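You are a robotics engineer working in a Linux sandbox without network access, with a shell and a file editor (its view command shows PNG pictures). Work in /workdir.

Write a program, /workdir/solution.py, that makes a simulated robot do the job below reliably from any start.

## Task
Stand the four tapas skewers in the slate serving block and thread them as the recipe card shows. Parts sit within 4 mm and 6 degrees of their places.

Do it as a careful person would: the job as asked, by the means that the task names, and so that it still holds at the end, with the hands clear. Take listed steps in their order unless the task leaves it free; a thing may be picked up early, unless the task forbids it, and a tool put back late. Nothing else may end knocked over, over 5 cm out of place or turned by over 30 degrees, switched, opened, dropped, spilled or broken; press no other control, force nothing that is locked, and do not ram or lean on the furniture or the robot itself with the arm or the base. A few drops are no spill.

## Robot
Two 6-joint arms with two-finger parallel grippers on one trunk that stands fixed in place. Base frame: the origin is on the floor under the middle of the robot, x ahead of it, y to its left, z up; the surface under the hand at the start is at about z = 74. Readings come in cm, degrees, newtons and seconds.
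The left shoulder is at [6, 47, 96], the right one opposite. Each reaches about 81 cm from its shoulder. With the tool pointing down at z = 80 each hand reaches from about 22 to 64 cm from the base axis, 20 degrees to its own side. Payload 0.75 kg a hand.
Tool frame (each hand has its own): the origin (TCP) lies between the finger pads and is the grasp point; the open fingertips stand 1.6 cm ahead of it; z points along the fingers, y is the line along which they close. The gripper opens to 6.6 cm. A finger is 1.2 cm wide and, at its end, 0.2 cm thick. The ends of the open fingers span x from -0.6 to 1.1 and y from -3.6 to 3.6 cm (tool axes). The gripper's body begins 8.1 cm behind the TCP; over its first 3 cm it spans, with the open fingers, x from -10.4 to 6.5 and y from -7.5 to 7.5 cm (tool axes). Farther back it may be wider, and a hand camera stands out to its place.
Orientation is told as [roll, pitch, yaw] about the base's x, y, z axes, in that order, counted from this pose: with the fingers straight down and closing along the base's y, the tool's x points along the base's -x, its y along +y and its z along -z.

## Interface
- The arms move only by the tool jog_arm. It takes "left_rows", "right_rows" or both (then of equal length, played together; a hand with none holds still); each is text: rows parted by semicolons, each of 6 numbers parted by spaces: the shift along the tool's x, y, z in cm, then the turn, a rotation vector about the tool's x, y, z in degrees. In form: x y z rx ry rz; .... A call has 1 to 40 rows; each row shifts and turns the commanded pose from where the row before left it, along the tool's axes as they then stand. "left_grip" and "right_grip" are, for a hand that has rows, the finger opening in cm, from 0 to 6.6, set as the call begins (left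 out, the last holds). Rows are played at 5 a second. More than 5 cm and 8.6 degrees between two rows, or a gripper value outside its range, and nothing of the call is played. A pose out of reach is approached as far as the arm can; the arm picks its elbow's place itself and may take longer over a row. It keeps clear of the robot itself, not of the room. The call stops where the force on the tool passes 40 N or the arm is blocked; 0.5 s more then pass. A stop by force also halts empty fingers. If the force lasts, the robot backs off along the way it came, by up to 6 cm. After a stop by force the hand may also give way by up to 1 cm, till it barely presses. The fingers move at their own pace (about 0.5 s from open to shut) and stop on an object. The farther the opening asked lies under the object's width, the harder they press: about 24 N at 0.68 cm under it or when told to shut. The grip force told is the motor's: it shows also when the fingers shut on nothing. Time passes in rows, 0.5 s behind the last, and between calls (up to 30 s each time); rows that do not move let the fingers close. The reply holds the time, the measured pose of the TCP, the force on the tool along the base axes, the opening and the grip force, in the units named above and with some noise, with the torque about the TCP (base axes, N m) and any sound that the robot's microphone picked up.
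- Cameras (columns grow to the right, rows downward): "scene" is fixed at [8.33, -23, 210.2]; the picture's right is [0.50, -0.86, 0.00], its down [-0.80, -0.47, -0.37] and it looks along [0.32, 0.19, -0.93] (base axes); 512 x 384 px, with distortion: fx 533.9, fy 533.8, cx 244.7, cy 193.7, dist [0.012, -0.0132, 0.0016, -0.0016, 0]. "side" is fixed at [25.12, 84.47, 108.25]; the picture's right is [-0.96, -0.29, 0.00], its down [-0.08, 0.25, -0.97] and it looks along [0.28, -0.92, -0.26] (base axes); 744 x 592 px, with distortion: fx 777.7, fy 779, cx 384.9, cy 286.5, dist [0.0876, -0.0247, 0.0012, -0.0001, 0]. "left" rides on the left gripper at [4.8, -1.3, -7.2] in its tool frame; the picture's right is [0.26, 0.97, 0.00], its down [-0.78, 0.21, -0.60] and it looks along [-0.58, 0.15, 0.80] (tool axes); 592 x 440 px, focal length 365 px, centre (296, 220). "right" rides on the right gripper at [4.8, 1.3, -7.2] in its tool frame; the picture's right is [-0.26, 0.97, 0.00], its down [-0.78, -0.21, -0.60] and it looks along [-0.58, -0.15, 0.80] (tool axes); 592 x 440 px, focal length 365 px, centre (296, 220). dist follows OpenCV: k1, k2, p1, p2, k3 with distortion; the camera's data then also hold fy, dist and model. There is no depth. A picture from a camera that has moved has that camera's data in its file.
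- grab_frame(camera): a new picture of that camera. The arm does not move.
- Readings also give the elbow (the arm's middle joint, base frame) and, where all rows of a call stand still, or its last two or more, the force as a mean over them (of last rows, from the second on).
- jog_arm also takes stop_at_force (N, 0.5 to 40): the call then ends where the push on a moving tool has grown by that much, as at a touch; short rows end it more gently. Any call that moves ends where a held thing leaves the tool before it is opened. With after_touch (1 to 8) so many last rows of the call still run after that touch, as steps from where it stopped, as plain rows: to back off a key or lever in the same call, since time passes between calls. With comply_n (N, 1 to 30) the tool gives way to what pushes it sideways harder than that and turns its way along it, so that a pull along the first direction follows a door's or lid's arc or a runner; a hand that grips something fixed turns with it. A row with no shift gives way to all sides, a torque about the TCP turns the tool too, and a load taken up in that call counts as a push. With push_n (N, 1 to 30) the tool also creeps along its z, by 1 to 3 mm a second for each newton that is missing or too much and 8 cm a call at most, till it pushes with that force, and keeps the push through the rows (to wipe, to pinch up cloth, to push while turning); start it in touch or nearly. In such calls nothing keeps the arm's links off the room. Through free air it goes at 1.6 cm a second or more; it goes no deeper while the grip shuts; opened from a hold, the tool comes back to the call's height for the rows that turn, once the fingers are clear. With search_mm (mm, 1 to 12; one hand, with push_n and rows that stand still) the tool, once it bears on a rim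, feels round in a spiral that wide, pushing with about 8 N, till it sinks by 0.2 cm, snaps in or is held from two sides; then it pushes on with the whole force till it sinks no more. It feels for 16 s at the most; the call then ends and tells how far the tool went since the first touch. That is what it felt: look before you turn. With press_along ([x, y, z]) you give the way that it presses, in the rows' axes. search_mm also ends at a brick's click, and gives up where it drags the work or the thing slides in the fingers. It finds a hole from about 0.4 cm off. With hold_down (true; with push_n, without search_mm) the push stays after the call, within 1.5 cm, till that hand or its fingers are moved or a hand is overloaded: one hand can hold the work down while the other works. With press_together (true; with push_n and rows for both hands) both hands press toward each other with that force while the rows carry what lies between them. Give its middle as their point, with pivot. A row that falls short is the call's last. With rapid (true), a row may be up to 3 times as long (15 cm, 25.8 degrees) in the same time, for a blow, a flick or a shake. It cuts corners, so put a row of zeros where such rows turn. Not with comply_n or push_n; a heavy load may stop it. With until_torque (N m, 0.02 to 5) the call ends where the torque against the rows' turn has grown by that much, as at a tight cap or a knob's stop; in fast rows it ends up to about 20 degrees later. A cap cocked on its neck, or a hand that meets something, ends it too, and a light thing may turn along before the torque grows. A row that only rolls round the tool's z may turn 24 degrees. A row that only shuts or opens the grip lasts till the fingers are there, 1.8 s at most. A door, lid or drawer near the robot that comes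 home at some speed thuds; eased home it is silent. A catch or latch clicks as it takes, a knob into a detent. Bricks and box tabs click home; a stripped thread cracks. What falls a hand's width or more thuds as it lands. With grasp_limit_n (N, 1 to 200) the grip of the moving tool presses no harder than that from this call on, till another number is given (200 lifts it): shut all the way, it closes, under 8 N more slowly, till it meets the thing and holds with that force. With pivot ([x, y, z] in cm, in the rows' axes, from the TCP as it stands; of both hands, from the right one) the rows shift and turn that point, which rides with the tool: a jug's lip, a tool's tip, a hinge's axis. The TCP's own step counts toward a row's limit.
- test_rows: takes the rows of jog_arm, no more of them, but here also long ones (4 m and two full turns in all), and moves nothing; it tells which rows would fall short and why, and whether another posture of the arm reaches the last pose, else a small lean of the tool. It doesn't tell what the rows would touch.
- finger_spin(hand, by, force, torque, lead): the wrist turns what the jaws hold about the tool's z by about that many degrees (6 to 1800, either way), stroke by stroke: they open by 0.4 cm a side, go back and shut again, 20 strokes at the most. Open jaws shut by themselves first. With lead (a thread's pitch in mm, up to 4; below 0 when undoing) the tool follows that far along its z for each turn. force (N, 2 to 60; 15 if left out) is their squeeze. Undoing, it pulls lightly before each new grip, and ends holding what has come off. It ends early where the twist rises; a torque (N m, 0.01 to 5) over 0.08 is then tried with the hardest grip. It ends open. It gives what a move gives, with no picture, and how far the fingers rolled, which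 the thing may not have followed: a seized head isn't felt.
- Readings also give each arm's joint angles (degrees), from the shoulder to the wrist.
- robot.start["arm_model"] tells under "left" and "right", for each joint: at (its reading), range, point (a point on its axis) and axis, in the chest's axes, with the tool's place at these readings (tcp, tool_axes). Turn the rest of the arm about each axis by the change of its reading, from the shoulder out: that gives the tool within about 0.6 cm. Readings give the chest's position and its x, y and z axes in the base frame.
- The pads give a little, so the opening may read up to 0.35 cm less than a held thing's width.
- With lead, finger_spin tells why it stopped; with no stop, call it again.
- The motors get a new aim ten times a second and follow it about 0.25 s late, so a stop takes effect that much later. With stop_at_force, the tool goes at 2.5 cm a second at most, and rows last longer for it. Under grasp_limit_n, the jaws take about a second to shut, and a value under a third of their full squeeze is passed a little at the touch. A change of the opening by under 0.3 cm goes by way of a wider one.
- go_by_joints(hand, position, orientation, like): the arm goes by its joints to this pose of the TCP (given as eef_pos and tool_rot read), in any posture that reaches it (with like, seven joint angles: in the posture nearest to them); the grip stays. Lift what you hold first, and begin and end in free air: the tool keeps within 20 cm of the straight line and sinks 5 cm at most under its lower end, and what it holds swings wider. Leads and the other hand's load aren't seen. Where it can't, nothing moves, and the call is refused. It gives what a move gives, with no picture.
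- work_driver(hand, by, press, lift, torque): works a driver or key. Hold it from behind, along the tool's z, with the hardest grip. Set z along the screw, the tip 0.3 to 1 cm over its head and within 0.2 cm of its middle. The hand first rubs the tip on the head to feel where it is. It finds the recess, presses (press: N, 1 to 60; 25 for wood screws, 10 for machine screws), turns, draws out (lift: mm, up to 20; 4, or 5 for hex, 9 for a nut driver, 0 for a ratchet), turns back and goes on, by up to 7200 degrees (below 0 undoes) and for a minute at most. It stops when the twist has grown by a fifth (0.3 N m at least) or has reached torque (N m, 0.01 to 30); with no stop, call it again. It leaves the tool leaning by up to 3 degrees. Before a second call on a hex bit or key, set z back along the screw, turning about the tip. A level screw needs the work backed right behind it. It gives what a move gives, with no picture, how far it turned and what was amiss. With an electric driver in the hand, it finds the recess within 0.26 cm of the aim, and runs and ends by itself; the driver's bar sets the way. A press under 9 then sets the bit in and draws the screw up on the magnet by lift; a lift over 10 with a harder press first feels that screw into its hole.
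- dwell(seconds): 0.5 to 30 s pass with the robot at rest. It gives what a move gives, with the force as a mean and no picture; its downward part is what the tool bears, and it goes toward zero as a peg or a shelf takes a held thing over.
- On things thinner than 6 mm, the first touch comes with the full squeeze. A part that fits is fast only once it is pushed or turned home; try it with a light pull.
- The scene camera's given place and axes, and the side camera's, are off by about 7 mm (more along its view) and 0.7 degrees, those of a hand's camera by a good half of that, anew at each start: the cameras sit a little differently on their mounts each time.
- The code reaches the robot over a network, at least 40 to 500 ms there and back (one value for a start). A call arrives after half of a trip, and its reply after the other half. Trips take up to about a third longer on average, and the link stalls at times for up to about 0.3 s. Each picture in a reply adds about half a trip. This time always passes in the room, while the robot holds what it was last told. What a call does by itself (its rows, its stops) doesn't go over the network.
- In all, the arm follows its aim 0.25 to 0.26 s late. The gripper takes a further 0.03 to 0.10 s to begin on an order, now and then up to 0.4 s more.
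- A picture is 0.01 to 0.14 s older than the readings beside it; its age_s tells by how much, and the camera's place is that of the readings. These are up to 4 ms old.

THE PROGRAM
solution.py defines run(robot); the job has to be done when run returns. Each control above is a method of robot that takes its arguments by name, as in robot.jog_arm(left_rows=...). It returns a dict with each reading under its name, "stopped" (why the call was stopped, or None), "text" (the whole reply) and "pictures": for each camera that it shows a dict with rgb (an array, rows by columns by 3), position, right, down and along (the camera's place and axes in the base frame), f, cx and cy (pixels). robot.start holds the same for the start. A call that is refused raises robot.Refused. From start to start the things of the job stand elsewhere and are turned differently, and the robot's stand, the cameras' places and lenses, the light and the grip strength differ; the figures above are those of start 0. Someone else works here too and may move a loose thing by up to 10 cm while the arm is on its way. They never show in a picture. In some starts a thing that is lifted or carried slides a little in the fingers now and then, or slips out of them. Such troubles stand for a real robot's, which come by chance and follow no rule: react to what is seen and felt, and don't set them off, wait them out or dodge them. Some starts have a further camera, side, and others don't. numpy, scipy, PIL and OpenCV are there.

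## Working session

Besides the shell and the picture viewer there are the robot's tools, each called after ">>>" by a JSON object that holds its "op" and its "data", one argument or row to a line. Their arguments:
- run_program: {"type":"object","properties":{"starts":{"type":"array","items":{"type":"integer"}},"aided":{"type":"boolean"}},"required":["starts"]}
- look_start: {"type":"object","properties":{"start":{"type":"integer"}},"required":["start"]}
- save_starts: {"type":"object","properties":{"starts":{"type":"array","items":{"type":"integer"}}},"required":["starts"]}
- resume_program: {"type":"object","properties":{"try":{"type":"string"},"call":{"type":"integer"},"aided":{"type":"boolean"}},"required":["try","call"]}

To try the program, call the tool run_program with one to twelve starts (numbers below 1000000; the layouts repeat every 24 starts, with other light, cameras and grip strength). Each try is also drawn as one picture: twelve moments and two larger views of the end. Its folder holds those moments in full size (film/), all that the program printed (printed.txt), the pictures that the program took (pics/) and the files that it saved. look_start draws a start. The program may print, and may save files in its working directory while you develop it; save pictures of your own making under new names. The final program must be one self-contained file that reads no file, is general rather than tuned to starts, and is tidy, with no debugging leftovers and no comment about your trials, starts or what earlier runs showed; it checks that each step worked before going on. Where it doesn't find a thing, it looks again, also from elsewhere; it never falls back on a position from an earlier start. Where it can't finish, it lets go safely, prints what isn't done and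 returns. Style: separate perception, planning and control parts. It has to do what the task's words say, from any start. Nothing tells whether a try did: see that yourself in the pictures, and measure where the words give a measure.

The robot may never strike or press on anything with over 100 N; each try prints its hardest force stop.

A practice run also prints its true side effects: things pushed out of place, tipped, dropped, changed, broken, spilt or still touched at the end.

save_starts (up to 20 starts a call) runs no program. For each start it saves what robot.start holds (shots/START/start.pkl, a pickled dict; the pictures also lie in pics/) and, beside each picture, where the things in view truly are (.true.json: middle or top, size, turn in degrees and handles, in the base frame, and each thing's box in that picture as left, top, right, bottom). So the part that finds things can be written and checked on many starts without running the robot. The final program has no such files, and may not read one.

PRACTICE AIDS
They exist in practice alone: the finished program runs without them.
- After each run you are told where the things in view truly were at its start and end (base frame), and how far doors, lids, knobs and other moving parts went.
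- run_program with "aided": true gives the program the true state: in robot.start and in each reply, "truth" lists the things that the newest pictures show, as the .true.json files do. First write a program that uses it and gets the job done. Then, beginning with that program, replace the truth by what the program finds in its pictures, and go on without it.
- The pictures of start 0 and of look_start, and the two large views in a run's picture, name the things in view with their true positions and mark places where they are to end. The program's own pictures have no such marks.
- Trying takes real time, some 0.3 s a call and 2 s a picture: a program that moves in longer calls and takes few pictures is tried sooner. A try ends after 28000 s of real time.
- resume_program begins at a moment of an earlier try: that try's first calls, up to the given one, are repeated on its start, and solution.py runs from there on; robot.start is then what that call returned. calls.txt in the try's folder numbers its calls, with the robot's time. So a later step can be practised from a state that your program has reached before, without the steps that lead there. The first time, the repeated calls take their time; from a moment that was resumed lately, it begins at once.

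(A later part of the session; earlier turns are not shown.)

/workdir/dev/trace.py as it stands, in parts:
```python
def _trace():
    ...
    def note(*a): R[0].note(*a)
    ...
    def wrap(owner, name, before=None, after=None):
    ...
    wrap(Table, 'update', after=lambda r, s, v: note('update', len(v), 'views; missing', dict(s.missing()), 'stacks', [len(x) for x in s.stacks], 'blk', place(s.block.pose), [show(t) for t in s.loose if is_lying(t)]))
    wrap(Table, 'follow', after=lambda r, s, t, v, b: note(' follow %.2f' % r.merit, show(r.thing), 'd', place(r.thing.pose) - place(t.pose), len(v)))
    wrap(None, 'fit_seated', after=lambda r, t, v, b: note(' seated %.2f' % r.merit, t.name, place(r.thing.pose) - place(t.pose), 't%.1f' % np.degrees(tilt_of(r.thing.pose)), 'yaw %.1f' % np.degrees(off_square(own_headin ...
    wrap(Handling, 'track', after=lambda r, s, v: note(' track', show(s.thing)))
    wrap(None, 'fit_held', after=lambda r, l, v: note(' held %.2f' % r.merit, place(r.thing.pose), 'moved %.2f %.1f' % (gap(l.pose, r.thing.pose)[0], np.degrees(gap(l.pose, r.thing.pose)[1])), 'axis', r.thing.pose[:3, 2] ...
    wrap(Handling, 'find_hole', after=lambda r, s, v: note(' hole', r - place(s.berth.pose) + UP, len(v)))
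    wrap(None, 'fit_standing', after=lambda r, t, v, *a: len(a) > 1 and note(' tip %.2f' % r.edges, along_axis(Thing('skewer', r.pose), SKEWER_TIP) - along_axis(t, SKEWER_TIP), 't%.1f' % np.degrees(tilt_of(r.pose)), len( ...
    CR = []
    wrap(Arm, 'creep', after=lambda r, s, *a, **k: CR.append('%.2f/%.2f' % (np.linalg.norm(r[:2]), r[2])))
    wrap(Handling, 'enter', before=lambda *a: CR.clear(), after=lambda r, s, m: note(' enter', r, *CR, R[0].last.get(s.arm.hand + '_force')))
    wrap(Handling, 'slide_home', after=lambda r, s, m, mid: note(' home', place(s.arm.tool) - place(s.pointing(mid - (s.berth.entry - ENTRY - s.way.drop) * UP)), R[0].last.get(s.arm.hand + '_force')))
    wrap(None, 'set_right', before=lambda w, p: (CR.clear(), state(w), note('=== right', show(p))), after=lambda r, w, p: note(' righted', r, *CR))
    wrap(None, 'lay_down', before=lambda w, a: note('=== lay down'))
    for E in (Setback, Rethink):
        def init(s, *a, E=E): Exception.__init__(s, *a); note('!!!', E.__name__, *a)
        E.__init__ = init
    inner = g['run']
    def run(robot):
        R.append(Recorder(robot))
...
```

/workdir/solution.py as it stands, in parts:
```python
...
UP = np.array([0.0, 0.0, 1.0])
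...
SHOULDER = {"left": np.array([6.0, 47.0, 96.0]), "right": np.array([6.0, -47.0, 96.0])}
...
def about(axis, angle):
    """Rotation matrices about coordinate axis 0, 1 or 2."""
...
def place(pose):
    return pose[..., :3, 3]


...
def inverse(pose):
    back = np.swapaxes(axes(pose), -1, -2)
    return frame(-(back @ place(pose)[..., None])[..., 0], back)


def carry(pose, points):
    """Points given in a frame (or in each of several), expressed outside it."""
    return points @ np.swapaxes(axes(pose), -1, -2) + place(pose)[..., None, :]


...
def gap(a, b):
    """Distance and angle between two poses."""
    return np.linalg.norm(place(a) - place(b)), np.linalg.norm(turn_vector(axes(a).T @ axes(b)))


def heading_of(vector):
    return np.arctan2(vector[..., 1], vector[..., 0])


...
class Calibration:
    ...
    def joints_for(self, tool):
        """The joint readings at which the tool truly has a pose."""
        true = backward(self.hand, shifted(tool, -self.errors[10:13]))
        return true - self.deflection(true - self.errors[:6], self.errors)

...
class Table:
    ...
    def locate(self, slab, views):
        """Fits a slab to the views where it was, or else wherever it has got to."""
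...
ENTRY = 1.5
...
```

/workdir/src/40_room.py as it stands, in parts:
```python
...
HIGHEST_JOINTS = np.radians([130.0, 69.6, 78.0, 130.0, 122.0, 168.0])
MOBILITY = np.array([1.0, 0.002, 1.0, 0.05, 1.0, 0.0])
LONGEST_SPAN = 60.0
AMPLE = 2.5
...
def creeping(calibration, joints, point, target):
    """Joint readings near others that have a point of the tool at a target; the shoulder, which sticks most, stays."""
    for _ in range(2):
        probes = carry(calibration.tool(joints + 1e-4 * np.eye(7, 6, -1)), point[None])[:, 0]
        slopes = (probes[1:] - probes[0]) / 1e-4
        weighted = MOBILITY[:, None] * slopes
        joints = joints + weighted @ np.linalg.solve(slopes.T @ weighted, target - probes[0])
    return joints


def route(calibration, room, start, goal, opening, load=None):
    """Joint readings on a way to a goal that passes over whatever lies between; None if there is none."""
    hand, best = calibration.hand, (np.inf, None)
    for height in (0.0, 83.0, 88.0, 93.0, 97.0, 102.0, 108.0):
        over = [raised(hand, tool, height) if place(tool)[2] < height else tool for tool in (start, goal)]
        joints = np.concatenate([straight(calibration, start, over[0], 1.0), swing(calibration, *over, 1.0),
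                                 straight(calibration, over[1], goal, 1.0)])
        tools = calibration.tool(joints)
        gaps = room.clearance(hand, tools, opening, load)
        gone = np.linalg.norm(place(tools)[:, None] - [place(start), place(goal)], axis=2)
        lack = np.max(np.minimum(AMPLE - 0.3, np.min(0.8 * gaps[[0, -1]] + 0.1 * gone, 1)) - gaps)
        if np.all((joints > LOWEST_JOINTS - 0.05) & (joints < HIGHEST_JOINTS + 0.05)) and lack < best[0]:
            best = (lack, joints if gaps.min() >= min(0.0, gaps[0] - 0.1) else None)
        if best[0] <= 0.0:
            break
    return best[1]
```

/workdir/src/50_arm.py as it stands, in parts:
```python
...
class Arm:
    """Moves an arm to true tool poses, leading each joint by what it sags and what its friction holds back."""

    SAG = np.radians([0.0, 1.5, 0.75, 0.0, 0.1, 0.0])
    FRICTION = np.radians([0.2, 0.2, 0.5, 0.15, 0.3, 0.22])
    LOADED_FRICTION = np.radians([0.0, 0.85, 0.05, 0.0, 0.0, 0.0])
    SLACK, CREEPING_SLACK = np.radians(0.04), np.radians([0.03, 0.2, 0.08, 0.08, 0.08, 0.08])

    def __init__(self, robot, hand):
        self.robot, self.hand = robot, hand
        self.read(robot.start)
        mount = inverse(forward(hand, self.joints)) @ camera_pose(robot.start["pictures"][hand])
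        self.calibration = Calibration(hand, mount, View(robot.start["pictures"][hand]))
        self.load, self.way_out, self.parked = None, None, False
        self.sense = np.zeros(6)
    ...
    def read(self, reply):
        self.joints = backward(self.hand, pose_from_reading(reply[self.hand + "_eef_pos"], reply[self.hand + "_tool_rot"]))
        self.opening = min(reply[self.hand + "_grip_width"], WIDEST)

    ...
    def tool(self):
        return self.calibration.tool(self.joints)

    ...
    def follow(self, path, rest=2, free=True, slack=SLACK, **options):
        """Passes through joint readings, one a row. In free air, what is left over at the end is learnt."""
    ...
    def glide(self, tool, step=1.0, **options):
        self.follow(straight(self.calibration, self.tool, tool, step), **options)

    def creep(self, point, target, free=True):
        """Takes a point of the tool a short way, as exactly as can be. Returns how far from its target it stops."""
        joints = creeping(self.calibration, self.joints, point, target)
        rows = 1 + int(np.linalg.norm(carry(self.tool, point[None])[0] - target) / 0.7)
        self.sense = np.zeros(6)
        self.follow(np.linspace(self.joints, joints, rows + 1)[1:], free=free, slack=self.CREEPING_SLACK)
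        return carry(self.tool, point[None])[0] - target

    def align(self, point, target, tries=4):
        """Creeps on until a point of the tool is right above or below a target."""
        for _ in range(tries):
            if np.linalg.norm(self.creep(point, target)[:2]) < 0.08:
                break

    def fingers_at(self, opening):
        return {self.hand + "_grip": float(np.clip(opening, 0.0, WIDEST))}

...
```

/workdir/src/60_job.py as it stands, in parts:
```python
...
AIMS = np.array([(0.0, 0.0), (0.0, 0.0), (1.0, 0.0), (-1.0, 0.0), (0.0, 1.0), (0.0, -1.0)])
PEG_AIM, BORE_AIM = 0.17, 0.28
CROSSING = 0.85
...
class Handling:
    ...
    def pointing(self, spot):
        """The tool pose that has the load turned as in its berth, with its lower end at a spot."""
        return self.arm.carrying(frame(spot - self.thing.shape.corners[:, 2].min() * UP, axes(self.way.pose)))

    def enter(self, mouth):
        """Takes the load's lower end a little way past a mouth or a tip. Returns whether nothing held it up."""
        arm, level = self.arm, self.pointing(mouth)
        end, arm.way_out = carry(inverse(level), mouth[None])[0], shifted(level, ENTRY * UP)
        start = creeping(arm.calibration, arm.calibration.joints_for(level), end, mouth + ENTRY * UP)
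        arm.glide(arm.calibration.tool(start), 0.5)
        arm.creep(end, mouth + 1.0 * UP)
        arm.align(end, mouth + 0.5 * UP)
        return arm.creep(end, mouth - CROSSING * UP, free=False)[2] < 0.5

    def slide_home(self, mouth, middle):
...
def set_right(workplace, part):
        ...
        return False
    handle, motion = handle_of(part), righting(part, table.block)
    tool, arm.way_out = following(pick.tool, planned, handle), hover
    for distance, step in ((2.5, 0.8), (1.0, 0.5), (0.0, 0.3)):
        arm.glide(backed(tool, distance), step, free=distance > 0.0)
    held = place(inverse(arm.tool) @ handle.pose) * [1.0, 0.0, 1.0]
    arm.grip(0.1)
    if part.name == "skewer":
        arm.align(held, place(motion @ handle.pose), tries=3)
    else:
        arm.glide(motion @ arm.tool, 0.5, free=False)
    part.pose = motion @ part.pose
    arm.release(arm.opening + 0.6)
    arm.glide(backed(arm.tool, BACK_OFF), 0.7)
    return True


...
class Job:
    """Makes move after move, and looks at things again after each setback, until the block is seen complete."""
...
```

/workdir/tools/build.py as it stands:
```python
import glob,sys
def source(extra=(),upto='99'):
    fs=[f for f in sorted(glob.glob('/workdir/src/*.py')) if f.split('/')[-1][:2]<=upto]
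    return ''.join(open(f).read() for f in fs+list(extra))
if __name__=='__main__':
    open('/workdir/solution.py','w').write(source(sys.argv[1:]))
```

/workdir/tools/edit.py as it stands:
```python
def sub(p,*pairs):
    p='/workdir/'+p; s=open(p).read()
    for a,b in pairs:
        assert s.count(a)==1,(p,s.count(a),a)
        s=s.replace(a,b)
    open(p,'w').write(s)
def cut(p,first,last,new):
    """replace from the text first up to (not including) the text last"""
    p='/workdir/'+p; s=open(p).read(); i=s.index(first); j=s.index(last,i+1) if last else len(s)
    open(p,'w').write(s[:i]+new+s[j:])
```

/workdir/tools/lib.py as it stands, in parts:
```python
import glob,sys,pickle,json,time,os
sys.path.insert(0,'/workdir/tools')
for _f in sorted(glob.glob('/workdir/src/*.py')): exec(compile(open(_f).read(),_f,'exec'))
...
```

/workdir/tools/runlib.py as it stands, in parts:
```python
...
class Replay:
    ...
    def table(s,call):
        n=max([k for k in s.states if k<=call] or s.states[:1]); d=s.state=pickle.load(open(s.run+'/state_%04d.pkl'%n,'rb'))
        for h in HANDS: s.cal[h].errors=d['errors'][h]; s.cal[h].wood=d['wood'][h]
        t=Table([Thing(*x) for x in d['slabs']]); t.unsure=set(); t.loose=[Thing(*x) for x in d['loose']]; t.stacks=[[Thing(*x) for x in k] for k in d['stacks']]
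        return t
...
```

```bash
cd /workdir; cat > /tmp/e.py <<'E'
import sys; sys.path.insert(0,'/workdir/tools')
from edit import *
sub('/workdir/src/40_room.py',
("MOBILITY = np.array([1.0, 0.002, 1.0, 0.05, 1.0, 0.0])\n","# How readily each joint takes part in a fine move; the fewer joints move, the less their friction spoils it.\nMOBILITY = np.array([1.0, 1000.0, 0.04, 0.04, 1.0, 0.0])\nSHOULDER_JOINT = np.eye(6)[1]\n"),
('''has a point''' if False else '''that have a point of the tool at a target; the shoulder, which sticks most, stays."""''','''that have a point of the tool at a target; the shoulder sees to the height."""'''),
('''def route(calibration''','''def sinking(calibration, joints, point, height):
    """Joint readings to which the shoulder alone leads, with a point of the tool at a height."""
    for _ in range(2):
        here, lower = carry(calibration.tool(joints + np.outer([0.0, 1e-4], SHOULDER_JOINT)), point[None])[:, 0, 2]
        joints = joints + SHOULDER_JOINT * 1e-4 * (height - here) / (lower - here)
    return joints


def route(calibration'''))
s=open('/workdir/src/50_arm.py').read()
a=s.index('    def creep(self'); b=s.index('    def fingers_at')
s=s[:a]+'''    def locate(self, point, joints=None):
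        """Where a point of the tool is, or would be at other joint readings."""
        return carry(self.calibration.tool(self.joints if joints is None else joints), point[None])[0]

    def creep(self, joints, free=True):
        """Goes a short way, with the joints that need not move resting in the middle of their friction."""
        rows = 1 + int(gap(self.tool, self.calibration.tool(joints))[0] / 0.5)
        self.sense = np.zeros(6)
        self.follow(np.linspace(self.joints, joints, rows + 1)[1:], free=free, slack=self.CREEPING_SLACK)

    def sink(self, point, height, free=True):
        """Takes a point of the tool to a height by the shoulder alone, whose arc is steep and does not waver."""
        self.creep(sinking(self.calibration, self.joints, point, height), free)

    def aim(self, point, target):
        """Sets the other joints so that sinking will take a point of the tool to a target, keeping above it."""
        for _ in range(8):
            if np.linalg.norm(self.locate(point, sinking(self.calibration, self.joints, point, target[2])) - target) < 0.05:
                return
            joints = creeping(self.calibration, self.joints, point, target)
            joints[1] = min(self.joints[1], sinking(self.calibration, joints, point, target[2] + 0.45)[1])
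            self.creep(joints)

'''+s[b:]
s=s.replace("np.radians([0.03, 0.2, 0.08, 0.08, 0.08, 0.08])","np.radians([0.03, 0.1, 0.08, 0.08, 0.08, 0.08])")
open('/workdir/src/50_arm.py','w').write(s)
sub('/workdir/src/60_job.py',
('''        start = creeping(arm.calibration, arm.calibration.joints_for(level), end, mouth + ENTRY * UP)
        arm.glide(arm.calibration.tool(start), 0.5)
        arm.creep(end, mouth + 1.0 * UP)
        arm.align(end, mouth + 0.5 * UP)
        return arm.creep(end, mouth - CROSSING * UP, free=False)[2] < 0.5
''','''        start = sinking(arm.calibration, arm.calibration.joints_for(level), end, mouth[2] + ENTRY)
        arm.glide(arm.calibration.tool(start), 0.5)
        arm.sink(end, mouth[2] + 0.8)
        arm.aim(end, mouth - 0.05 * UP)
        arm.sink(end, mouth[2] - CROSSING, free=False)
        return arm.locate(end)[2] < mouth[2] - 0.3
'''),
('''        arm.align(held, place(motion @ handle.pose), tries=3)
''','''        for _ in range(2):
            arm.creep(creeping(arm.calibration, arm.joints, held, place(motion @ handle.pose)))
'''),
("PEG_AIM, BORE_AIM = 0.17, 0.28","PEG_AIM, BORE_AIM = 0.13, 0.28"))
sub('/workdir/dev/trace.py',
("""    wrap(Arm, 'creep', after=lambda r, s, *a, **k: CR.append('%.2f/%.2f' % (np.linalg.norm(r[:2]), r[2])))
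    wrap(Handling, 'enter', before=lambda *a: CR.clear(), after=lambda r, s, m: note(' enter', r, *CR, R[0].last.get(s.arm.hand + '_force')))
""","""    AIM = []
    def crept(r, s, *a, **k):
        if not AIM: return
        end, m = AIM; Rr = about(2, heading_of(m - SHOULDER[s.hand]))
        CR.append('%.0f,%.0f/%.2f' % (*((s.locate(end, sinking(s.calibration, s.joints, end, m[2] - 0.05)) - m) @ Rr)[:2] * 100, s.locate(end)[2] - m[2]))
    wrap(Arm, 'creep', after=crept)
    def entering(s, m): CR.clear(); AIM[:] = [carry(inverse(s.pointing(m)), m[None])[0], m]
    wrap(Handling, 'enter', before=entering, after=lambda r, s, m: (AIM.clear(), note(' enter', r, *CR, R[0].last.get(s.arm.hand + '_force'), 'p%.0f r%.0f' % tuple(np.degrees(s.arm.joints[[4, 3]])))))
"""))
E
python3 /tmp/e.py; cat > dev/exp4.py <<'E'


def hooks(start, wrap, note, WP):
    step = Job.step
    Job.step = lambda s: step(s) if sum(len(k) for k in s.table.stacks) < 6 else False
E
python3 tools/build.py dev/record.py dev/exp4.py dev/trace.py; python3 -c "import ast;ast.parse(open('/workdir/solution.py').read())"; sed -n '/299 ===/,/533 ===/p' runs/018_start39/notes.txt | cut -c1-220
```

```text
299 === right skewer [66.56 -9.7  77.8 ] t0 h0 -> [ 26.   -14.    74.69] cost 18.9 lean 45 drop 0.0 open 3.0
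304  seated 0.91 skewer [ 0.04 -0.02  0.12] t0.6  2 TRUE [66.1, -10.0, 80.9] y-83 t0
304  seated 0.91 skewer [-0.01 -0.01  0.01] t1.4  2 TRUE [66.1, -10.0, 80.9] y-83 t0
304  follow 0.91 skewer [66.56 -9.74 77.95] t1 h0 d [ 0.01 -0.04  0.15] 2
306  track skewer [66.55 -9.74 77.96] t1 h0
308  track skewer [66.54 -9.73 77.98] t1 h0
312  held 0.96 [ 0.42 -0.01  1.28] moved 0.09 2.0 axis [-0.72 -0.01 -0.69] w 1.26
312 !!! Rethink
312 === NONE
312 === lay down
327  follow 0.89 gherkin [ 62.37 -36.8   74.92] t1 h0 d [ 0.02 -0.06  0.02] 2
327  follow 0.98 onion [ 43.62 -24.79  76.15] t0 h0 d [ 0.07  0.03 -0.02] 3
327  follow 0.86 onion [ 64.49 -30.    74.97] t2 h0 d [-0.05 -0.04  0.  ] 3
327  follow 0.85 tomato [ 39.16 -19.    75.22] t1 h0 d [0.04 0.1  0.  ] 3
327  seated 0.91 skewer [-0.07 -0.1  -0.02] t0.3  2 TRUE [65.6, 1.6, 81.5] y-77 t0
327  seated 0.21 skewer [-0.01 -0.37 -0.03] t9.3  3 TRUE [53.3, -25.7, 75.9] y-131 t90
327  seated 0.33 skewer [-0.12 -0.04 -0.06] t2.4  3 TRUE [65.6, 1.6, 81.5] y-77 t0
327  seated 0.35 skewer [-0.06  0.08 -0.16] t8.3  2 TRUE [65.6, 1.6, 81.5] y-77 t0
327  seated 0.28 skewer [ 0.01 -0.04  0.  ] t3.1  2 TRUE [65.6, 1.6, 81.5] y-77 t0
327 update 3 views; missing {} stacks [0, 1, 1, 1] blk [59.52  7.98 74.  ] ['skewer [ 49.29 -28.61  74.93] t88 h-0']
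327 === right skewer [ 49.29 -28.61  74.93] t88 h-0 -> [26.    0.   74.69] cost 26.3 lean 20 drop 0.0 open 3.3
331  follow 0.03 skewer [ 49.78 -28.6   75.68] t87 h0 d [0.49 0.01 0.75] 2
331 !!! Setback the skewer is not where it was
341  follow 0.90 tomato [36.85 -9.86 75.22] t1 h0 d [ 0.01 -0.02  0.01] 3
341  follow 0.96 gherkin [ 62.38 -36.82  74.91] t1 h0 d [ 0.   -0.02 -0.  ] 2
341  follow 0.93 onion [ 43.57 -24.79  76.16] t1 h0 d [-0.04 -0.    0.01] 3
341  follow 0.90 gherkin [ 37.95 -33.33  74.92] t1 h0 d [-0.01  0.04  0.02] 3
341  follow 0.88 onion [ 64.5  -30.    74.98] t2 h0 d [0.01 0.   0.01] 3
341  follow 0.91 tomato [ 39.13 -19.06  75.26] t2 h0 d [-0.04 -0.07  0.03] 2
341  follow 0.20 skewer [ 48.92 -28.74  75.42] t89 h-1 d [-0.37 -0.13  0.49] 3
341  seated 0.27 skewer [-0.1  -0.31 -0.04] t3.4  2 TRUE [53.3, -25.7, 75.9] y-131 t90
341  seated 0.37 skewer [ 0.03 -0.19 -0.11] t4.8  1 TRUE [65.6, 1.6, 81.5] y-77 t0
341  seated 0.42 skewer [ 0.08 -0.53 -0.1 ] t9.3  1 TRUE [65.6, 1.6, 81.5] y-77 t0
341  seated 0.26 skewer [ 0.09 -0.15  0.02] t4.5  1 TRUE [65.6, 1.6, 81.5] y-77 t0
341 update 3 views; missing {} stacks [0, 1, 1, 1] blk [59.52  7.98 74.  ] ['skewer [ 47.13 -28.69  75.09] t86 h-1']
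341 === right skewer [ 47.13 -28.69  75.09] t86 h-1 -> [26.    0.   74.69] cost 21.0 lean 15 drop 0.0 open 2.7
345  follow 0.26 skewer [ 47.68 -28.8   75.26] t90 h-2 d [ 0.56 -0.11  0.17] 2
345 !!! Setback the skewer is not where it was
355  follow 0.89 tomato [36.84 -9.9  75.21] t1 h0 d [-0.01 -0.05 -0.  ] 2
355  follow 0.89 gherkin [ 62.36 -36.85  74.91] t0 h0 d [-0.02 -0.03 -0.01] 3
355  follow 0.95 onion [ 43.56 -24.79  76.16] t1 h0 d [-0.01  0.    0.  ] 3
355  follow 0.89 gherkin [ 37.97 -33.33  74.91] t1 h0 d [ 0.01 -0.   -0.01] 3
355  follow 0.90 onion [ 64.46 -30.    74.97] t2 h0 d [-0.04 -0.   -0.01] 3
355  follow 0.88 tomato [ 39.11 -19.07  75.26] t1 h0 d [-0.02 -0.01  0.  ] 3
355  follow 0.29 skewer [ 46.92 -28.92  75.63] t87 h-1 d [-0.2  -0.23  0.54] 3
355  seated 0.00 skewer [0. 0. 0.] t0.0  0 TRUE [53.3, -25.7, 75.9] y-131 t90
355  seated 0.00 skewer [0. 0. 0.] t0.0  0 TRUE [65.6, 1.6, 81.5] y-77 t0
355  seated 0.00 skewer [0. 0. 0.] t0.0  0 TRUE [65.6, 1.6, 81.5] y-77 t0
355  seated 0.21 skewer [ 0.28 -0.14  0.03] t0.5  1 TRUE [65.6, 1.6, 81.5] y-77 t0
355 update 3 views; missing {'skewer': 1} stacks [0, 1, 1, 1] blk [59.52  7.98 74.  ] []
403  follow 1.00 chorizo [35.28 25.31 74.65] t0 h0 d [-0.01 -0.01 -0.01] 4
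403  follow 0.99 chorizo [39.02 12.01 74.67] t1 h0 d [-0.02 -0.01 -0.01] 4
403  follow 0.91 olive [36.74 33.33 75.23] t2 h0 d [ 0.02 -0.03  0.01] 4
403  follow 0.99 manchego [49.29 47.24 75.02] t1 h86 d [-0.02  0.02 -0.01] 3
403  follow 0.90 manchego [57.06 45.8  75.02] t1 h61 d [-0.06 -0.02  0.01] 4
403  follow 0.86 olive [63.05 23.87 75.21] t1 h0 d [ 0.03 -0.01  0.01] 4
403  follow 0.81 tomato [36.88 -9.83 75.21] t1 h0 d [0.04 0.08 0.  ] 4
403  follow 0.91 gherkin [ 62.37 -36.74  74.91] t1 h0 d [0.01 0.1  0.01] 4
403  follow 0.99 onion [ 43.59 -24.8   76.16] t0 h0 d [ 0.02 -0.   -0.  ] 4
403  follow 0.87 gherkin [ 37.99 -33.35  74.92] t1 h0 d [ 0.02 -0.02  0.01] 4
403  follow 0.86 onion [ 64.54 -29.96  74.98] t2 h0 d [0.08 0.04 0.01] 4
403  follow 0.86 tomato [ 39.11 -19.06  75.23] t2 h0 d [ 0.01  0.   -0.03] 4
403  seated 0.21 skewer [-0.07 -0.14  0.03] t0.2  4 TRUE [57.0, 9.9, 81.5] y-129 t0
403  seated 0.93 skewer [-0.01 -0.06  0.05] t0.3  4 TRUE [57.0, 9.9, 81.5] y-129 t0
403  seated 0.91 skewer [-0.02 -0.01  0.07] t0.3  4 TRUE [61.3, 5.7, 81.5] y179 t0
403  seated 0.92 skewer [ 0.09  0.08 -0.05] t0.0  4 TRUE [65.6, 1.6, 81.5] y-77 t0
403  seated 0.22 skewer [-0.16 -0.15  0.03] t8.1  4 TRUE [53.3, -25.7, 75.9] y-131 t90
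403  seated 0.18 skewer [-0.11  0.19 -0.02] t7.5  4 TRUE [65.6, 1.6, 81.5] y-77 t0
403  seated 0.19 skewer [ 0.21  0.08 -0.2 ] t4.0  4 TRUE [65.6, 1.6, 81.5] y-77 t0
403  seated 0.18 skewer [ 0.12  0.11 -0.13] t0.6  4 TRUE [65.6, 1.6, 81.5] y-77 t0
403 update 23 views; missing {'skewer': 1} stacks [0, 1, 1, 1] blk [59.4   8.06 74.  ] []
454  follow 0.99 chorizo [35.28 25.29 74.65] t0 h0 d [ 0.   -0.02  0.  ] 4
454  follow 1.02 chorizo [39.04 12.   74.69] t2 h0 d [ 0.03 -0.    0.02] 4
454  follow 0.96 olive [36.76 33.34 75.21] t1 h0 d [ 0.02  0.02 -0.01] 4
454  follow 0.93 manchego [49.32 47.23 75.03] t2 h85 d [ 0.03 -0.01  0.01] 4
454  follow 0.94 manchego [57.09 45.83 75.01] t1 h59 d [ 0.04  0.02 -0.01] 4
454  follow 0.97 olive [63.04 23.9  75.21] t1 h0 d [-0.02  0.03  0.  ] 4
454  follow 0.85 tomato [36.84 -9.77 75.23] t2 h0 d [-0.03  0.06  0.02] 4
454  follow 0.92 gherkin [ 62.37 -36.72  74.9 ] t0 h0 d [ 0.    0.03 -0.01] 4
454  follow 0.93 onion [ 43.56 -24.82  76.17] t2 h0 d [-0.02 -0.02  0.01] 4
454  follow 0.90 gherkin [ 37.98 -33.28  74.92] t1 h0 d [-0.01  0.07  0.  ] 4
454  follow 0.86 onion [ 64.54 -29.95  74.98] t3 h0 d [-0.    0.01  0.  ] 4
454  follow 0.88 tomato [ 39.16 -19.01  75.22] t2 h0 d [ 0.05  0.06 -0.  ] 4
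454  seated 0.21 skewer [-0.04  0.09 -0.09] t9.1  4 TRUE [57.0, 9.9, 81.5] y-129 t0
454  seated 0.90 skewer [-0.02  0.01  0.02] t0.1  4 TRUE [57.0, 9.9, 81.5] y-129 t0
454  seated 0.91 skewer [ 0.02 -0.02 -0.01] t0.3  4 TRUE [61.3, 5.7, 81.5] y179 t0
454  seated 0.91 skewer [-0.03 -0.03  0.03] t0.2  3 TRUE [65.6, 1.6, 81.5] y-77 t0
454  seated 0.17 skewer [-0.08  0.12  0.01] t5.2  4 TRUE [53.3, -25.7, 75.9] y-131 t90
454  seated 0.24 skewer [-0.07 -0.23 -0.08] t8.4  4 TRUE [65.6, 1.6, 81.5] y-77 t0
454  seated 0.18 skewer [-0.15 -0.13 -0.07] t6.4  4 TRUE [65.6, 1.6, 81.5] y-77 t0
454  seated 0.25 skewer [ 0.16 -0.09 -0.07] t3.1  4 TRUE [65.6, 1.6, 81.5] y-77 t0
454 update 24 views; missing {'skewer': 1} stacks [0, 1, 1, 1] blk [59.42  8.07 74.  ] []
454 === NONE
504  follow 1.00 chorizo [35.28 25.26 74.68] t1 h0 d [-0.01 -0.04  0.03] 4
504  follow 0.98 chorizo [39.06 11.99 74.66] t0 h0 d [ 0.01 -0.01 -0.03] 4
504  follow 0.88 olive [36.78 33.32 75.2 ] t0 h0 d [ 0.01 -0.03 -0.01] 4
504  follow 0.96 manchego [49.29 47.22 75.01] t0 h-5 d [-0.03 -0.02 -0.02] 4
504  follow 0.94 manchego [57.11 45.79 75.  ] t0 h61 d [ 0.02 -0.04 -0.01] 4
504  follow 0.94 olive [63.06 23.89 75.21] t1 h0 d [ 0.03 -0.01 -0.  ] 4
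504  follow 0.80 tomato [36.84 -9.76 75.23] t2 h0 d [-0.    0.01 -0.  ] 4
504  follow 0.88 gherkin [ 62.36 -36.76  74.92] t1 h0 d [-0.02 -0.05  0.02] 4
504  follow 0.93 onion [ 43.56 -24.79  76.16] t1 h0 d [ 0.    0.03 -0.01] 4
504  follow 0.91 gherkin [ 37.95 -33.37  74.91] t0 h0 d [-0.03 -0.09 -0.01] 4
504  follow 0.82 onion [ 64.54 -29.99  74.97] t2 h0 d [ 0.01 -0.04 -0.01] 4
504  follow 0.83 tomato [ 39.07 -18.96  75.2 ] t0 h0 d [-0.09  0.04 -0.02] 4
504  seated 0.32 skewer [-0.01  0.09 -0.08] t8.8  4 TRUE [57.0, 9.9, 81.5] y-129 t0
504  seated 0.93 skewer [0.01 0.01 0.02] t0.2  3 TRUE [57.0, 9.9, 81.5] y-129 t0
504  seated 0.90 skewer [-0.01 -0.01 -0.01] t0.4  3 TRUE [61.3, 5.7, 81.5] y179 t0
504  seated 0.91 skewer [ 0.01  0.01 -0.  ] t0.3  4 TRUE [65.6, 1.6, 81.5] y-77 t0
504  seated 0.18 skewer [ 0.12 -0.09 -0.14] t8.4  4 TRUE [53.3, -25.7, 75.9] y-131 t90
504  seated 0.16 skewer [ 0.19 -0.13  0.06] t1.3  4 TRUE [65.6, 1.6, 81.5] y-77 t0
504  seated 0.20 skewer [-0.35 -0.05 -0.11] t9.1  4 TRUE [65.6, 1.6, 81.5] y-77 t0
504  seated 0.16 skewer [ 0.25  0.06 -0.1 ] t8.3  4 TRUE [65.6, 1.6, 81.5] y-77 t0
504 update 24 views; missing {} stacks [0, 1, 1, 1] blk [59.41  8.07 74.  ] ['skewer [ 51.29 -23.56  75.93] t87 h-42']
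504 === right skewer [ 51.29 -23.56  75.93] t87 h-42 -> [ 26.   -14.    74.69] cost 13.5 lean 5 drop 0.0 open 3.5
509  follow 0.71 skewer [ 51.36 -23.57  75.91] t89 h-41 d [ 0.07 -0.01 -0.03] 2
511  track skewer [ 51.33 -23.56  76.03] t90 h-41
513  track skewer [ 51.31 -23.55  76.11] t90 h-41
517  held 0.92 [ 0.39 -0.01  1.44] moved 0.30 0.3 axis [-1.   -0.   -0.08] w 1.25
519  held 0.93 [ 0.42 -0.02  1.42] moved 0.03 0.7 axis [-1.   -0.   -0.08] w 1.25
525  follow 0.86 skewer [ 26.14 -13.93  74.71] t88 h89 d [0.14 0.07 0.02] 1
525 === left skewer [ 26.14 -13.93  74.71] t88 h89 -> 0 cost 6.3 lean 35 drop 0.0 open 3.5
526 !!! Setback the left arm found no free way
533  follow 0.87 tomato [36.87 -9.83 75.23] t2 h0 d [ 0.03 -0.07 -0.  ] 3
533  follow 0.84 onion [ 43.65 -24.83  76.18] t2 h0 d [ 0.09 -0.04  0.02] 2
533  follow 0.78 gherkin [ 38.06 -33.51  74.91] t0 h0 d [ 0.11 -0.14 -0.  ] 2
533  follow 0.83 tomato [ 39.14 -19.07  75.22] t1 h0 d [ 0.06 -0.11  0.02] 3
533  follow 0.56 skewer [ 26.04 -13.96  74.69] t89 h90 d [-0.1  -0.03 -0.02] 3
533 update 3 views; missing {} stacks [0, 1, 1, 1] blk [59.41  8.07 74.  ] ['skewer [ 26.04 -13.96  74.69] t89 h90']
533 === left skewer [ 26.04 -13.96  74.69] t89 h90 -> 0 cost 7.0 lean 40 drop 0.0 open 3.8Traceback (most recent call last):
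  File "/tmp/e.py", line 3, in <module>
    sub('/workdir/src/40_room.py',
    ~~~^^^^^^^^^^^^^^^^^^^^^^^^^^^
    ("MOBILITY = np.array([1.0, 0.002, 1.0, 0.05, 1.0, 0.0])\n","# How readily each joint takes part in a fine move; the fewer joints move, the less their friction spoils it.\nMOBILITY = np.array([1.0, 1000.0, 0.04, 0.04, 1.0, 0.0])\nSHOULDER_JOINT = np.eye(6)[1]\n"),
    ^^^^^^^^^^^^^^^^^^^^^^^^^^^^^^^^^^^^^^^^^^^^^^^^^^^^^^^^^^^^^^^^^^^^^^^^^^^^^^^^^^^^^^^^^^^^^^^^^^^^^^^^^^^^^^^^^^^^^^^^^^^^^^^^^^^^^^^^^^^^^^^^^^^^^^^^^^^^^^^^^^^^^^^^^^^^^^^^^^^^^^^^^^^^^^^^^^^^^^^^^^^^^^^^^^^^^^^^^^^^^^^^^^^^^^^^^^^^^^^^^^^^^^^^^^^^^^^^^^^^^^^^
    ...<8 lines>...
    
    
    def route(calibration'''))
    ^^^^^^^^^^^^^^^^^^^^^^^^^^
  File "/workdir/tools/edit.py", line 2, in sub
    p='/workdir/'+p; s=open(p).read()
                       ~~~~^^^
FileNotFoundError: [Errno 2] No such file or directory: '/workdir//workdir/src/40_room.py'
```

>>> {"op": "run_program", "data": {
  "starts": [36,24,38,29],
  "aided": true
}}

```text
start 36: the program ran to its end; ended at 821 s after 359 calls; force stops 0; side effects: none; picture: runs/019_start36/film.png
truly, at the start (base frame, cm): slate serving block middle [55.3, 0.2, 75.7], turned -133.0 degrees; tapas skewer middle [46.2, -17.1, 80.9], turned -91.0 degrees; chorizo slice middle [24.1, 23.4, 74.6], turned 49.0 degrees; manchego cube middle [38.1, 12.7, 75.0], turned 111.0 degrees; green olive middle [65.8, 33.9, 75.2], turned 89.0 degrees; tapas skewer middle [50.4, -17.2, 80.9], turned -91.0 degrees; gherkin chunk middle [39.9, -37.0, 74.9], turned -67.0 degrees; pearl onion middle [64.2, -21.6, 74.9], turned -19.0 degrees; cherry tomato middle [36.2, -9.8, 75.2], turned 137.0 degrees; tapas skewer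 middle [54.6, -17.2, 80.9], turned -91.0 degrees; chorizo slice middle [59.6, 17.0, 74.6], turned 27.0 degrees; manchego cube middle [59.4, 35.3, 76.2], turned 21.0 degrees; green olive middle [64.5, 39.8, 75.2], turned -172.0 degrees; tapas skewer middle [58.8, -17.3, 80.9], turned -91.0 degrees; gherkin chunk middle [46.0, -28.2, 76.1], turned -90.0 degrees; pearl onion middle [67.5, -32.8, 74.9], turned 67.0 degrees
truly, at the end (base frame, cm): slate serving block middle [55.3, 0.2, 75.7], turned -133.0 degrees; tapas skewer middle [49.1, -6.3, 81.5], turned -99.0 degrees; chorizo slice middle [61.5, 6.8, 80.0], turned -134.0 degrees; manchego cube middle [38.1, 12.7, 75.0], turned 111.0 degrees; green olive middle [65.8, 33.9, 75.2], turned 89.0 degrees; tapas skewer middle [53.2, -2.0, 81.5], turned -153.0 degrees; gherkin chunk middle [57.3, 2.4, 80.3], turned 100.0 degrees; pearl onion middle [64.2, -21.6, 74.9], turned -19.0 degrees; cherry tomato middle [36.2, -9.8, 75.2], turned 137.0 degrees; tapas skewer middle [57.3, 2.5, 81.5], turned -135.0 degrees; chorizo slice middle [59.6, 17.0, 74.6], turned 27.0 degrees; manchego cube middle [59.4, 35.3, 76.2], turned 21.0 degrees; green olive middle [64.5, 39.8, 75.2], turned -172.0 degrees; tapas skewer middle [61.4, 6.7, 81.5], turned 92.0 degrees; gherkin chunk middle [46.0, -28.2, 76.1], turned -90.0 degrees; pearl onion middle [67.5, -32.8, 74.9], turned 67.0 degrees
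The skewer did not go straight into place; trying again.
The skewer did not go straight into place; trying again.
The skewer did not go straight into place; trying again.
The gherkin did not go straight into place; trying again.
Hole 1: NOT DONE, it lacks the manchego, it lacks the olive.
Hole 2: NOT DONE, it lacks the onion, it lacks the tomato.
Hole 3: NOT DONE, it lacks the chorizo, it lacks the manchego, it lacks the olive.
Hole 4: NOT DONE, it lacks the gherkin, it lacks the onion, it lacks the tomato.

start 24: the program ran to its end; ended at 1046 s after 509 calls; force stops 0; side effects: none; picture: runs/019_start24/film.png
truly, at the start (base frame, cm): slate serving block middle [59.1, 4.5, 75.7], turned 114.0 degrees; tapas skewer middle [43.3, -17.0, 80.9], turned -94.0 degrees; chorizo slice middle [34.4, 7.6, 74.6], turned 29.0 degrees; manchego cube middle [61.0, 37.6, 75.0], turned -8.0 degrees; green olive middle [42.9, 35.8, 76.4], turned -137.0 degrees; tapas skewer middle [47.5, -17.3, 80.9], turned -94.0 degrees; gherkin chunk middle [63.8, -38.6, 74.9], turned -1.0 degrees; pearl onion middle [63.7, -16.0, 74.9], turned -155.0 degrees; cherry tomato middle [37.7, -28.6, 75.2], turned 135.0 degrees; tapas skewer middle [51.7, -17.6, 80.9], turned -94.0 degrees; chorizo slice middle [43.4, 13.9, 74.6], turned 120.0 degrees; manchego cube middle [66.3, 31.8, 75.0], turned 180.0 degrees; green olive middle [45.1, 1.2, 75.2], turned -32.0 degrees; tapas skewer middle [55.8, -17.9, 80.9], turned -94.0 degrees; gherkin chunk middle [52.7, -42.1, 74.9], turned 100.0 degrees; pearl onion middle [42.2, -3.2, 74.9], turned -116.0 degrees
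truly, at the end (base frame, cm): slate serving block middle [59.1, 4.5, 75.7], turned 114.0 degrees; tapas skewer middle [55.4, 12.7, 81.5], turned -29.0 degrees; chorizo slice middle [60.3, 1.7, 80.0], turned -59.0 degrees; manchego cube middle [61.0, 37.6, 75.0], turned -8.0 degrees; green olive middle [42.9, 35.8, 76.4], turned -137.0 degrees; tapas skewer middle [60.4, 1.8, 81.5], turned -160.0 degrees; gherkin chunk middle [63.8, -38.6, 74.9], turned -1.0 degrees; pearl onion middle [63.7, -16.0, 74.9], turned -155.0 degrees; cherry tomato middle [37.7, -28.6, 75.2], turned 135.0 degrees; tapas skewer middle [57.8, 7.2, 81.5], turned -142.0 degrees; chorizo slice middle [43.4, 13.9, 74.6], turned 120.0 degrees; manchego cube middle [66.3, 31.8, 75.0], turned 180.0 degrees; green olive middle [45.1, 1.2, 75.2], turned -32.0 degrees; tapas skewer middle [62.8, -3.7, 81.5], turned -154.0 degrees; gherkin chunk middle [57.9, 7.2, 80.3], turned 38.0 degrees; pearl onion middle [42.2, -3.2, 74.9], turned -116.0 degrees
The skewer did not go straight into place; trying again.
Setback: the right arm fell short of its way.
The skewer did not go straight into place; trying again.
The skewer did not go straight into place; trying again.
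The skewer did not go straight into place; trying again.
The skewer did not go straight into place; trying again.
The skewer did not go straight into place; trying again.
The skewer did not go straight into place; trying again.
Setback: the skewer does not go into its place.
Setback: the left arm was stopped: stopped in row 40 (left hand): the held thing left the tool; the commanded pose is now the measured one.
The skewer did not go straight into place; trying again.
The skewer did not go straight into place; trying again.
The skewer did not go straight into place; trying again.
The skewer did not go straight into place; trying again.
Hole 1: NOT DONE, it lacks the chorizo, it lacks the manchego, it lacks the olive.
Hole 2: NOT DONE, it lacks the onion, it lacks the tomato.
Hole 3: NOT DONE, it lacks the manchego, it lacks the olive.
Hole 4: NOT DONE, it lacks the gherkin, it lacks the onion, it lacks the tomato.

start 38: the program ran to its end; ended at 577 s after 274 calls; force stops 0; side effects: none; picture: runs/019_start38/film.png
truly, at the start (base frame, cm): slate serving block middle [36.3, -18.2, 75.7], turned 90.0 degrees; tapas skewer middle [46.8, -32.5, 80.9], turned -68.0 degrees; chorizo slice middle [49.4, 8.3, 75.4], turned -177.0 degrees; manchego cube middle [67.1, -13.3, 75.0], turned 82.0 degrees; green olive middle [64.1, 16.7, 75.2], turned 126.0 degrees; tapas skewer middle [50.7, -30.9, 80.9], turned -68.0 degrees; gherkin chunk middle [61.9, -21.5, 74.9], turned -22.0 degrees; pearl onion middle [40.9, -55.7, 74.9], turned -8.0 degrees; cherry tomato middle [66.5, -27.9, 75.2], turned -54.0 degrees; tapas skewer middle [54.6, -29.4, 80.9], turned -68.0 degrees; chorizo slice middle [42.0, 4.8, 74.6], turned 68.0 degrees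; manchego cube middle [58.9, 2.9, 76.2], turned -84.0 degrees; green olive middle [47.4, 20.6, 75.2], turned -65.0 degrees; tapas skewer middle [58.5, -27.8, 80.9], turned -68.0 degrees; gherkin chunk middle [54.3, -52.8, 76.1], turned -111.0 degrees; pearl onion middle [67.7, -32.9, 74.9], turned 123.0 degrees
truly, at the end (base frame, cm): slate serving block middle [36.3, -18.2, 75.7], turned 90.0 degrees; tapas skewer middle [36.2, -15.2, 81.5], turned 159.0 degrees; chorizo slice middle [36.2, -9.1, 80.0], turned -46.0 degrees; manchego cube middle [67.1, -13.3, 75.0], turned 82.0 degrees; green olive middle [64.1, 16.7, 75.2], turned 126.0 degrees; tapas skewer middle [36.3, -27.2, 81.5], turned -153.0 degrees; gherkin chunk middle [36.2, -15.2, 80.3], turned -32.0 degrees; pearl onion middle [40.9, -55.7, 74.9], turned -8.0 degrees; cherry tomato middle [66.5, -27.9, 75.2], turned -54.0 degrees; tapas skewer middle [36.3, -21.3, 81.5], turned 167.0 degrees; chorizo slice middle [42.0, 4.8, 74.6], turned 68.0 degrees; manchego cube middle [58.9, 2.9, 76.2], turned -84.0 degrees; green olive middle [47.4, 20.6, 75.2], turned -65.0 degrees; tapas skewer middle [36.2, -9.2, 81.5], turned -91.0 degrees; gherkin chunk middle [54.3, -52.8, 76.1], turned -111.0 degrees; pearl onion middle [67.7, -32.9, 74.9], turned 123.0 degrees
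Hole 1: NOT DONE, it lacks the manchego, it lacks the olive.
Hole 2: NOT DONE, it lacks the onion, it lacks the tomato.
Hole 3: NOT DONE, it lacks the chorizo, it lacks the manchego, it lacks the olive.
Hole 4: NOT DONE, it lacks the gherkin, it lacks the onion, it lacks the tomato.

start 29: the program ran to its end; ended at 687 s after 303 calls; force stops 0; side effects: none; picture: runs/019_start29/film.png
truly, at the start (base frame, cm): slate serving block middle [52.3, 2.8, 75.7], turned 93.0 degrees; tapas skewer middle [45.8, -16.2, 80.9], turned -81.0 degrees; chorizo slice middle [36.1, 34.9, 74.6], turned 45.0 degrees; manchego cube middle [38.6, 9.4, 75.0], turned -92.0 degrees; green olive middle [53.1, 42.0, 75.2], turned -74.0 degrees; tapas skewer middle [49.9, -15.6, 80.9], turned -81.0 degrees; gherkin chunk middle [46.2, -40.2, 74.9], turned 100.0 degrees; pearl onion middle [40.4, -12.2, 74.9], turned 177.0 degrees; cherry tomato middle [36.5, -22.2, 75.2], turned 37.0 degrees; tapas skewer middle [54.1, -14.9, 80.9], turned -81.0 degrees; chorizo slice middle [43.0, 0.2, 74.6], turned 145.0 degrees; manchego cube middle [61.9, -2.5, 75.0], turned 4.0 degrees; green olive middle [36.9, 21.2, 75.2], turned 51.0 degrees; tapas skewer middle [58.2, -14.3, 80.9], turned -81.0 degrees; gherkin chunk middle [62.2, -40.8, 74.9], turned 136.0 degrees; pearl onion middle [59.2, -25.5, 76.1], turned 126.0 degrees
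truly, at the end (base frame, cm): slate serving block middle [52.3, 2.8, 75.7], turned 93.0 degrees; tapas skewer middle [52.6, -0.1, 81.5], turned -37.0 degrees; chorizo slice middle [52.6, -0.2, 80.0], turned -134.0 degrees; manchego cube middle [38.6, 9.4, 75.0], turned -92.0 degrees; green olive middle [53.1, 42.0, 75.2], turned -74.0 degrees; tapas skewer middle [52.2, 5.9, 81.5], turned -128.0 degrees; gherkin chunk middle [52.2, 5.8, 80.3], turned -35.0 degrees; pearl onion middle [40.4, -12.2, 74.9], turned 177.0 degrees; cherry tomato middle [36.5, -22.2, 75.2], turned 37.0 degrees; tapas skewer middle [52.9, -6.1, 81.5], turned -97.0 degrees; chorizo slice middle [43.0, 0.2, 74.6], turned 145.0 degrees; manchego cube middle [26.7, 1.0, 75.0], turned 170.0 degrees; green olive middle [36.9, 21.2, 75.2], turned 51.0 degrees; tapas skewer middle [51.8, 11.9, 81.5], turned -123.0 degrees; gherkin chunk middle [62.2, -40.8, 74.9], turned 136.0 degrees; pearl onion middle [59.2, -25.5, 76.1], turned 126.0 degrees
The skewer did not go straight into place; trying again.
Hole 1: NOT DONE, it lacks the chorizo, it lacks the manchego, it lacks the olive.
Hole 2: NOT DONE, it lacks the onion, it lacks the tomato.
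Hole 3: NOT DONE, it lacks the manchego, it lacks the olive.
Hole 4: NOT DONE, it lacks the gherkin, it lacks the onion, it lacks the tomato.
```

```bash
cd /workdir; sed -i "s#sub('/workdir/#sub('#" /tmp/e.py; python3 /tmp/e.py && python3 tools/build.py dev/record.py dev/exp4.py dev/trace.py && grep -c "def sinking\|def aim\|def crept" solution.py; grep -n "align" solution.py; sed -n '/left the tool/,+32p' runs/019_start24/notes.txt | grep -v "follow.*\(chor\|oliv\|manch\|toma\|gher\|onion\)" | cut -c1-200; grep -B8 "fell short" runs/019_start24/notes.txt | cut -c1-200
```

```text
3
316 !!! Setback the left arm was stopped: stopped in row 40 (left hand): the held thing left the tool; the commanded pose is now the measured one
327  seated 0.00 skewer [0. 0. 0.] t0.0  0 TRUE [62.8, -3.7, 81.5] y-154 t0
327  seated 0.00 skewer [0. 0. 0.] t0.0  0 TRUE [62.8, -3.7, 81.5] y-154 t0
327  seated 0.00 skewer [0. 0. 0.] t0.0  0 TRUE [62.8, -3.7, 81.5] y-154 t0
327  seated 0.00 skewer [0. 0. 0.] t0.0  0 TRUE [30.0, -0.5, 74.7] y-91 t90
327 update 3 views; missing {} stacks [0, 1, 1, 1] blk [59.15  4.74 74.  ] ['skewer [26.96 -0.47 74.71] t89 h0']
327 === left skewer [26.96 -0.47 74.71] t89 h0 -> 0 cost 6.6 lean 35 drop 0.0 open 3.8
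332  follow 0.69 skewer [26.92 -0.36 74.69] t90 h-0 d [-0.04  0.1  -0.01] 2
334  track skewer [26.94 -0.41 74.61] t89 h-0
336  track skewer [26.9  -0.33 74.53] t87 h-0
340  held 0.86 [0.39 0.04 1.62] moved 0.07 7.5 axis [-0.83  0.   -0.55] w 1.27
347  held 0.93 [0.44 0.05 1.67] moved 0.07 1.3 axis [-0.85  0.01 -0.53] w 1.27
347  hole [ 0.01 -0.1   0.06] 3
354  enter False 0.09/0.15 0.18/-0.35 0.09/0.08 0.09/0.08 0.08/0.06 0.31/0.76 [1.0, 1.3, 5.9]
362  held 0.94 [0.42 0.04 1.61] moved 0.06 0.9 axis [-0.85  0.01 -0.52] w 1.27
362  hole [0.05 0.   0.06] 3
368  enter False 0.10/0.05 0.18/-0.22 0.14/-0.07 0.06/0.17 0.46/0.89 [1.1, -3.8, 4.8]
375  held 0.95 [0.43 0.03 1.56] moved 0.05 1.3 axis [-0.85 -0.01 -0.52] w 1.27
375  hole [0.06 0.01 0.05] 3
381  enter False 0.10/0.20 0.28/-0.14 0.11/-0.17 0.02/-0.07 0.45/0.92 [0.4, -3.4, 7.0]
388  held 0.93 [0.58 0.03 1.63] moved 0.17 2.1 axis [-0.87 -0.01 -0.49] w 1.27
388  hole [ 0.05 -0.01  0.1 ] 3
395  enter True 0.06/-0.01 0.11/-0.03 0.64/0.72 0.16/0.14 0.52/-0.39 0.50/0.34 [1.5, -1.0, 0.7]
396  held 0.86 [0.56 0.04 1.64] moved 0.02 10.0 axis [-0.94 -0.01 -0.33] w 1.28
397 !!! Rethink
397 === left skewer [26.9  -0.33 74.53] t87 h-0 -> [26.    0.   74.69] cost 12.9 lean 61 drop 0.0 open 1.3
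399  held 0.80 [0.72 0.05 1.81] moved 0.23 4.0 axis [-0.92  0.   -0.4 ] w 1.27
405  follow 0.77 skewer [26.14 -0.07 74.69] t90 h-1 d [ 0.14 -0.07  0.  ] 1
407  follow 0.73 skewer [26.14 -0.06 74.7 ] t89 h-1 d [ 0.14 -0.06  0.01] 2
407 === left skewer [26.14 -0.06 74.7 ] t89 h-1 -> 0 cost 6.6 lean 35 drop 0.0 open 3.8
78  track skewer [ 51.73 -17.3   77.88] t1 h0
80  track skewer [ 51.73 -17.31  77.89] t0 h0
84  held 0.94 [ 0.49 -0.02  1.39] moved 0.15 4.8 axis [-0.86 -0.02 -0.51] w 1.28
90  held 0.95 [ 0.5  -0.02  1.35] moved 0.04 2.9 axis [-0.84 -0.01 -0.55] w 1.28
90  hole [ 0.01 -0.02  0.1 ] 3
97  enter False 0.18/0.32 0.17/-0.00 0.20/-0.15 0.24/0.07 0.36/0.05 0.44/0.88 [3.4, 2.0, 4.3]
104  held 0.95 [ 0.5  -0.03  1.4 ] moved 0.05 4.7 axis [-0.88 -0.02 -0.48] w 1.28
104  hole [-0.03 -0.06  0.1 ] 3
108 !!! Setback the right arm fell short of its way
```

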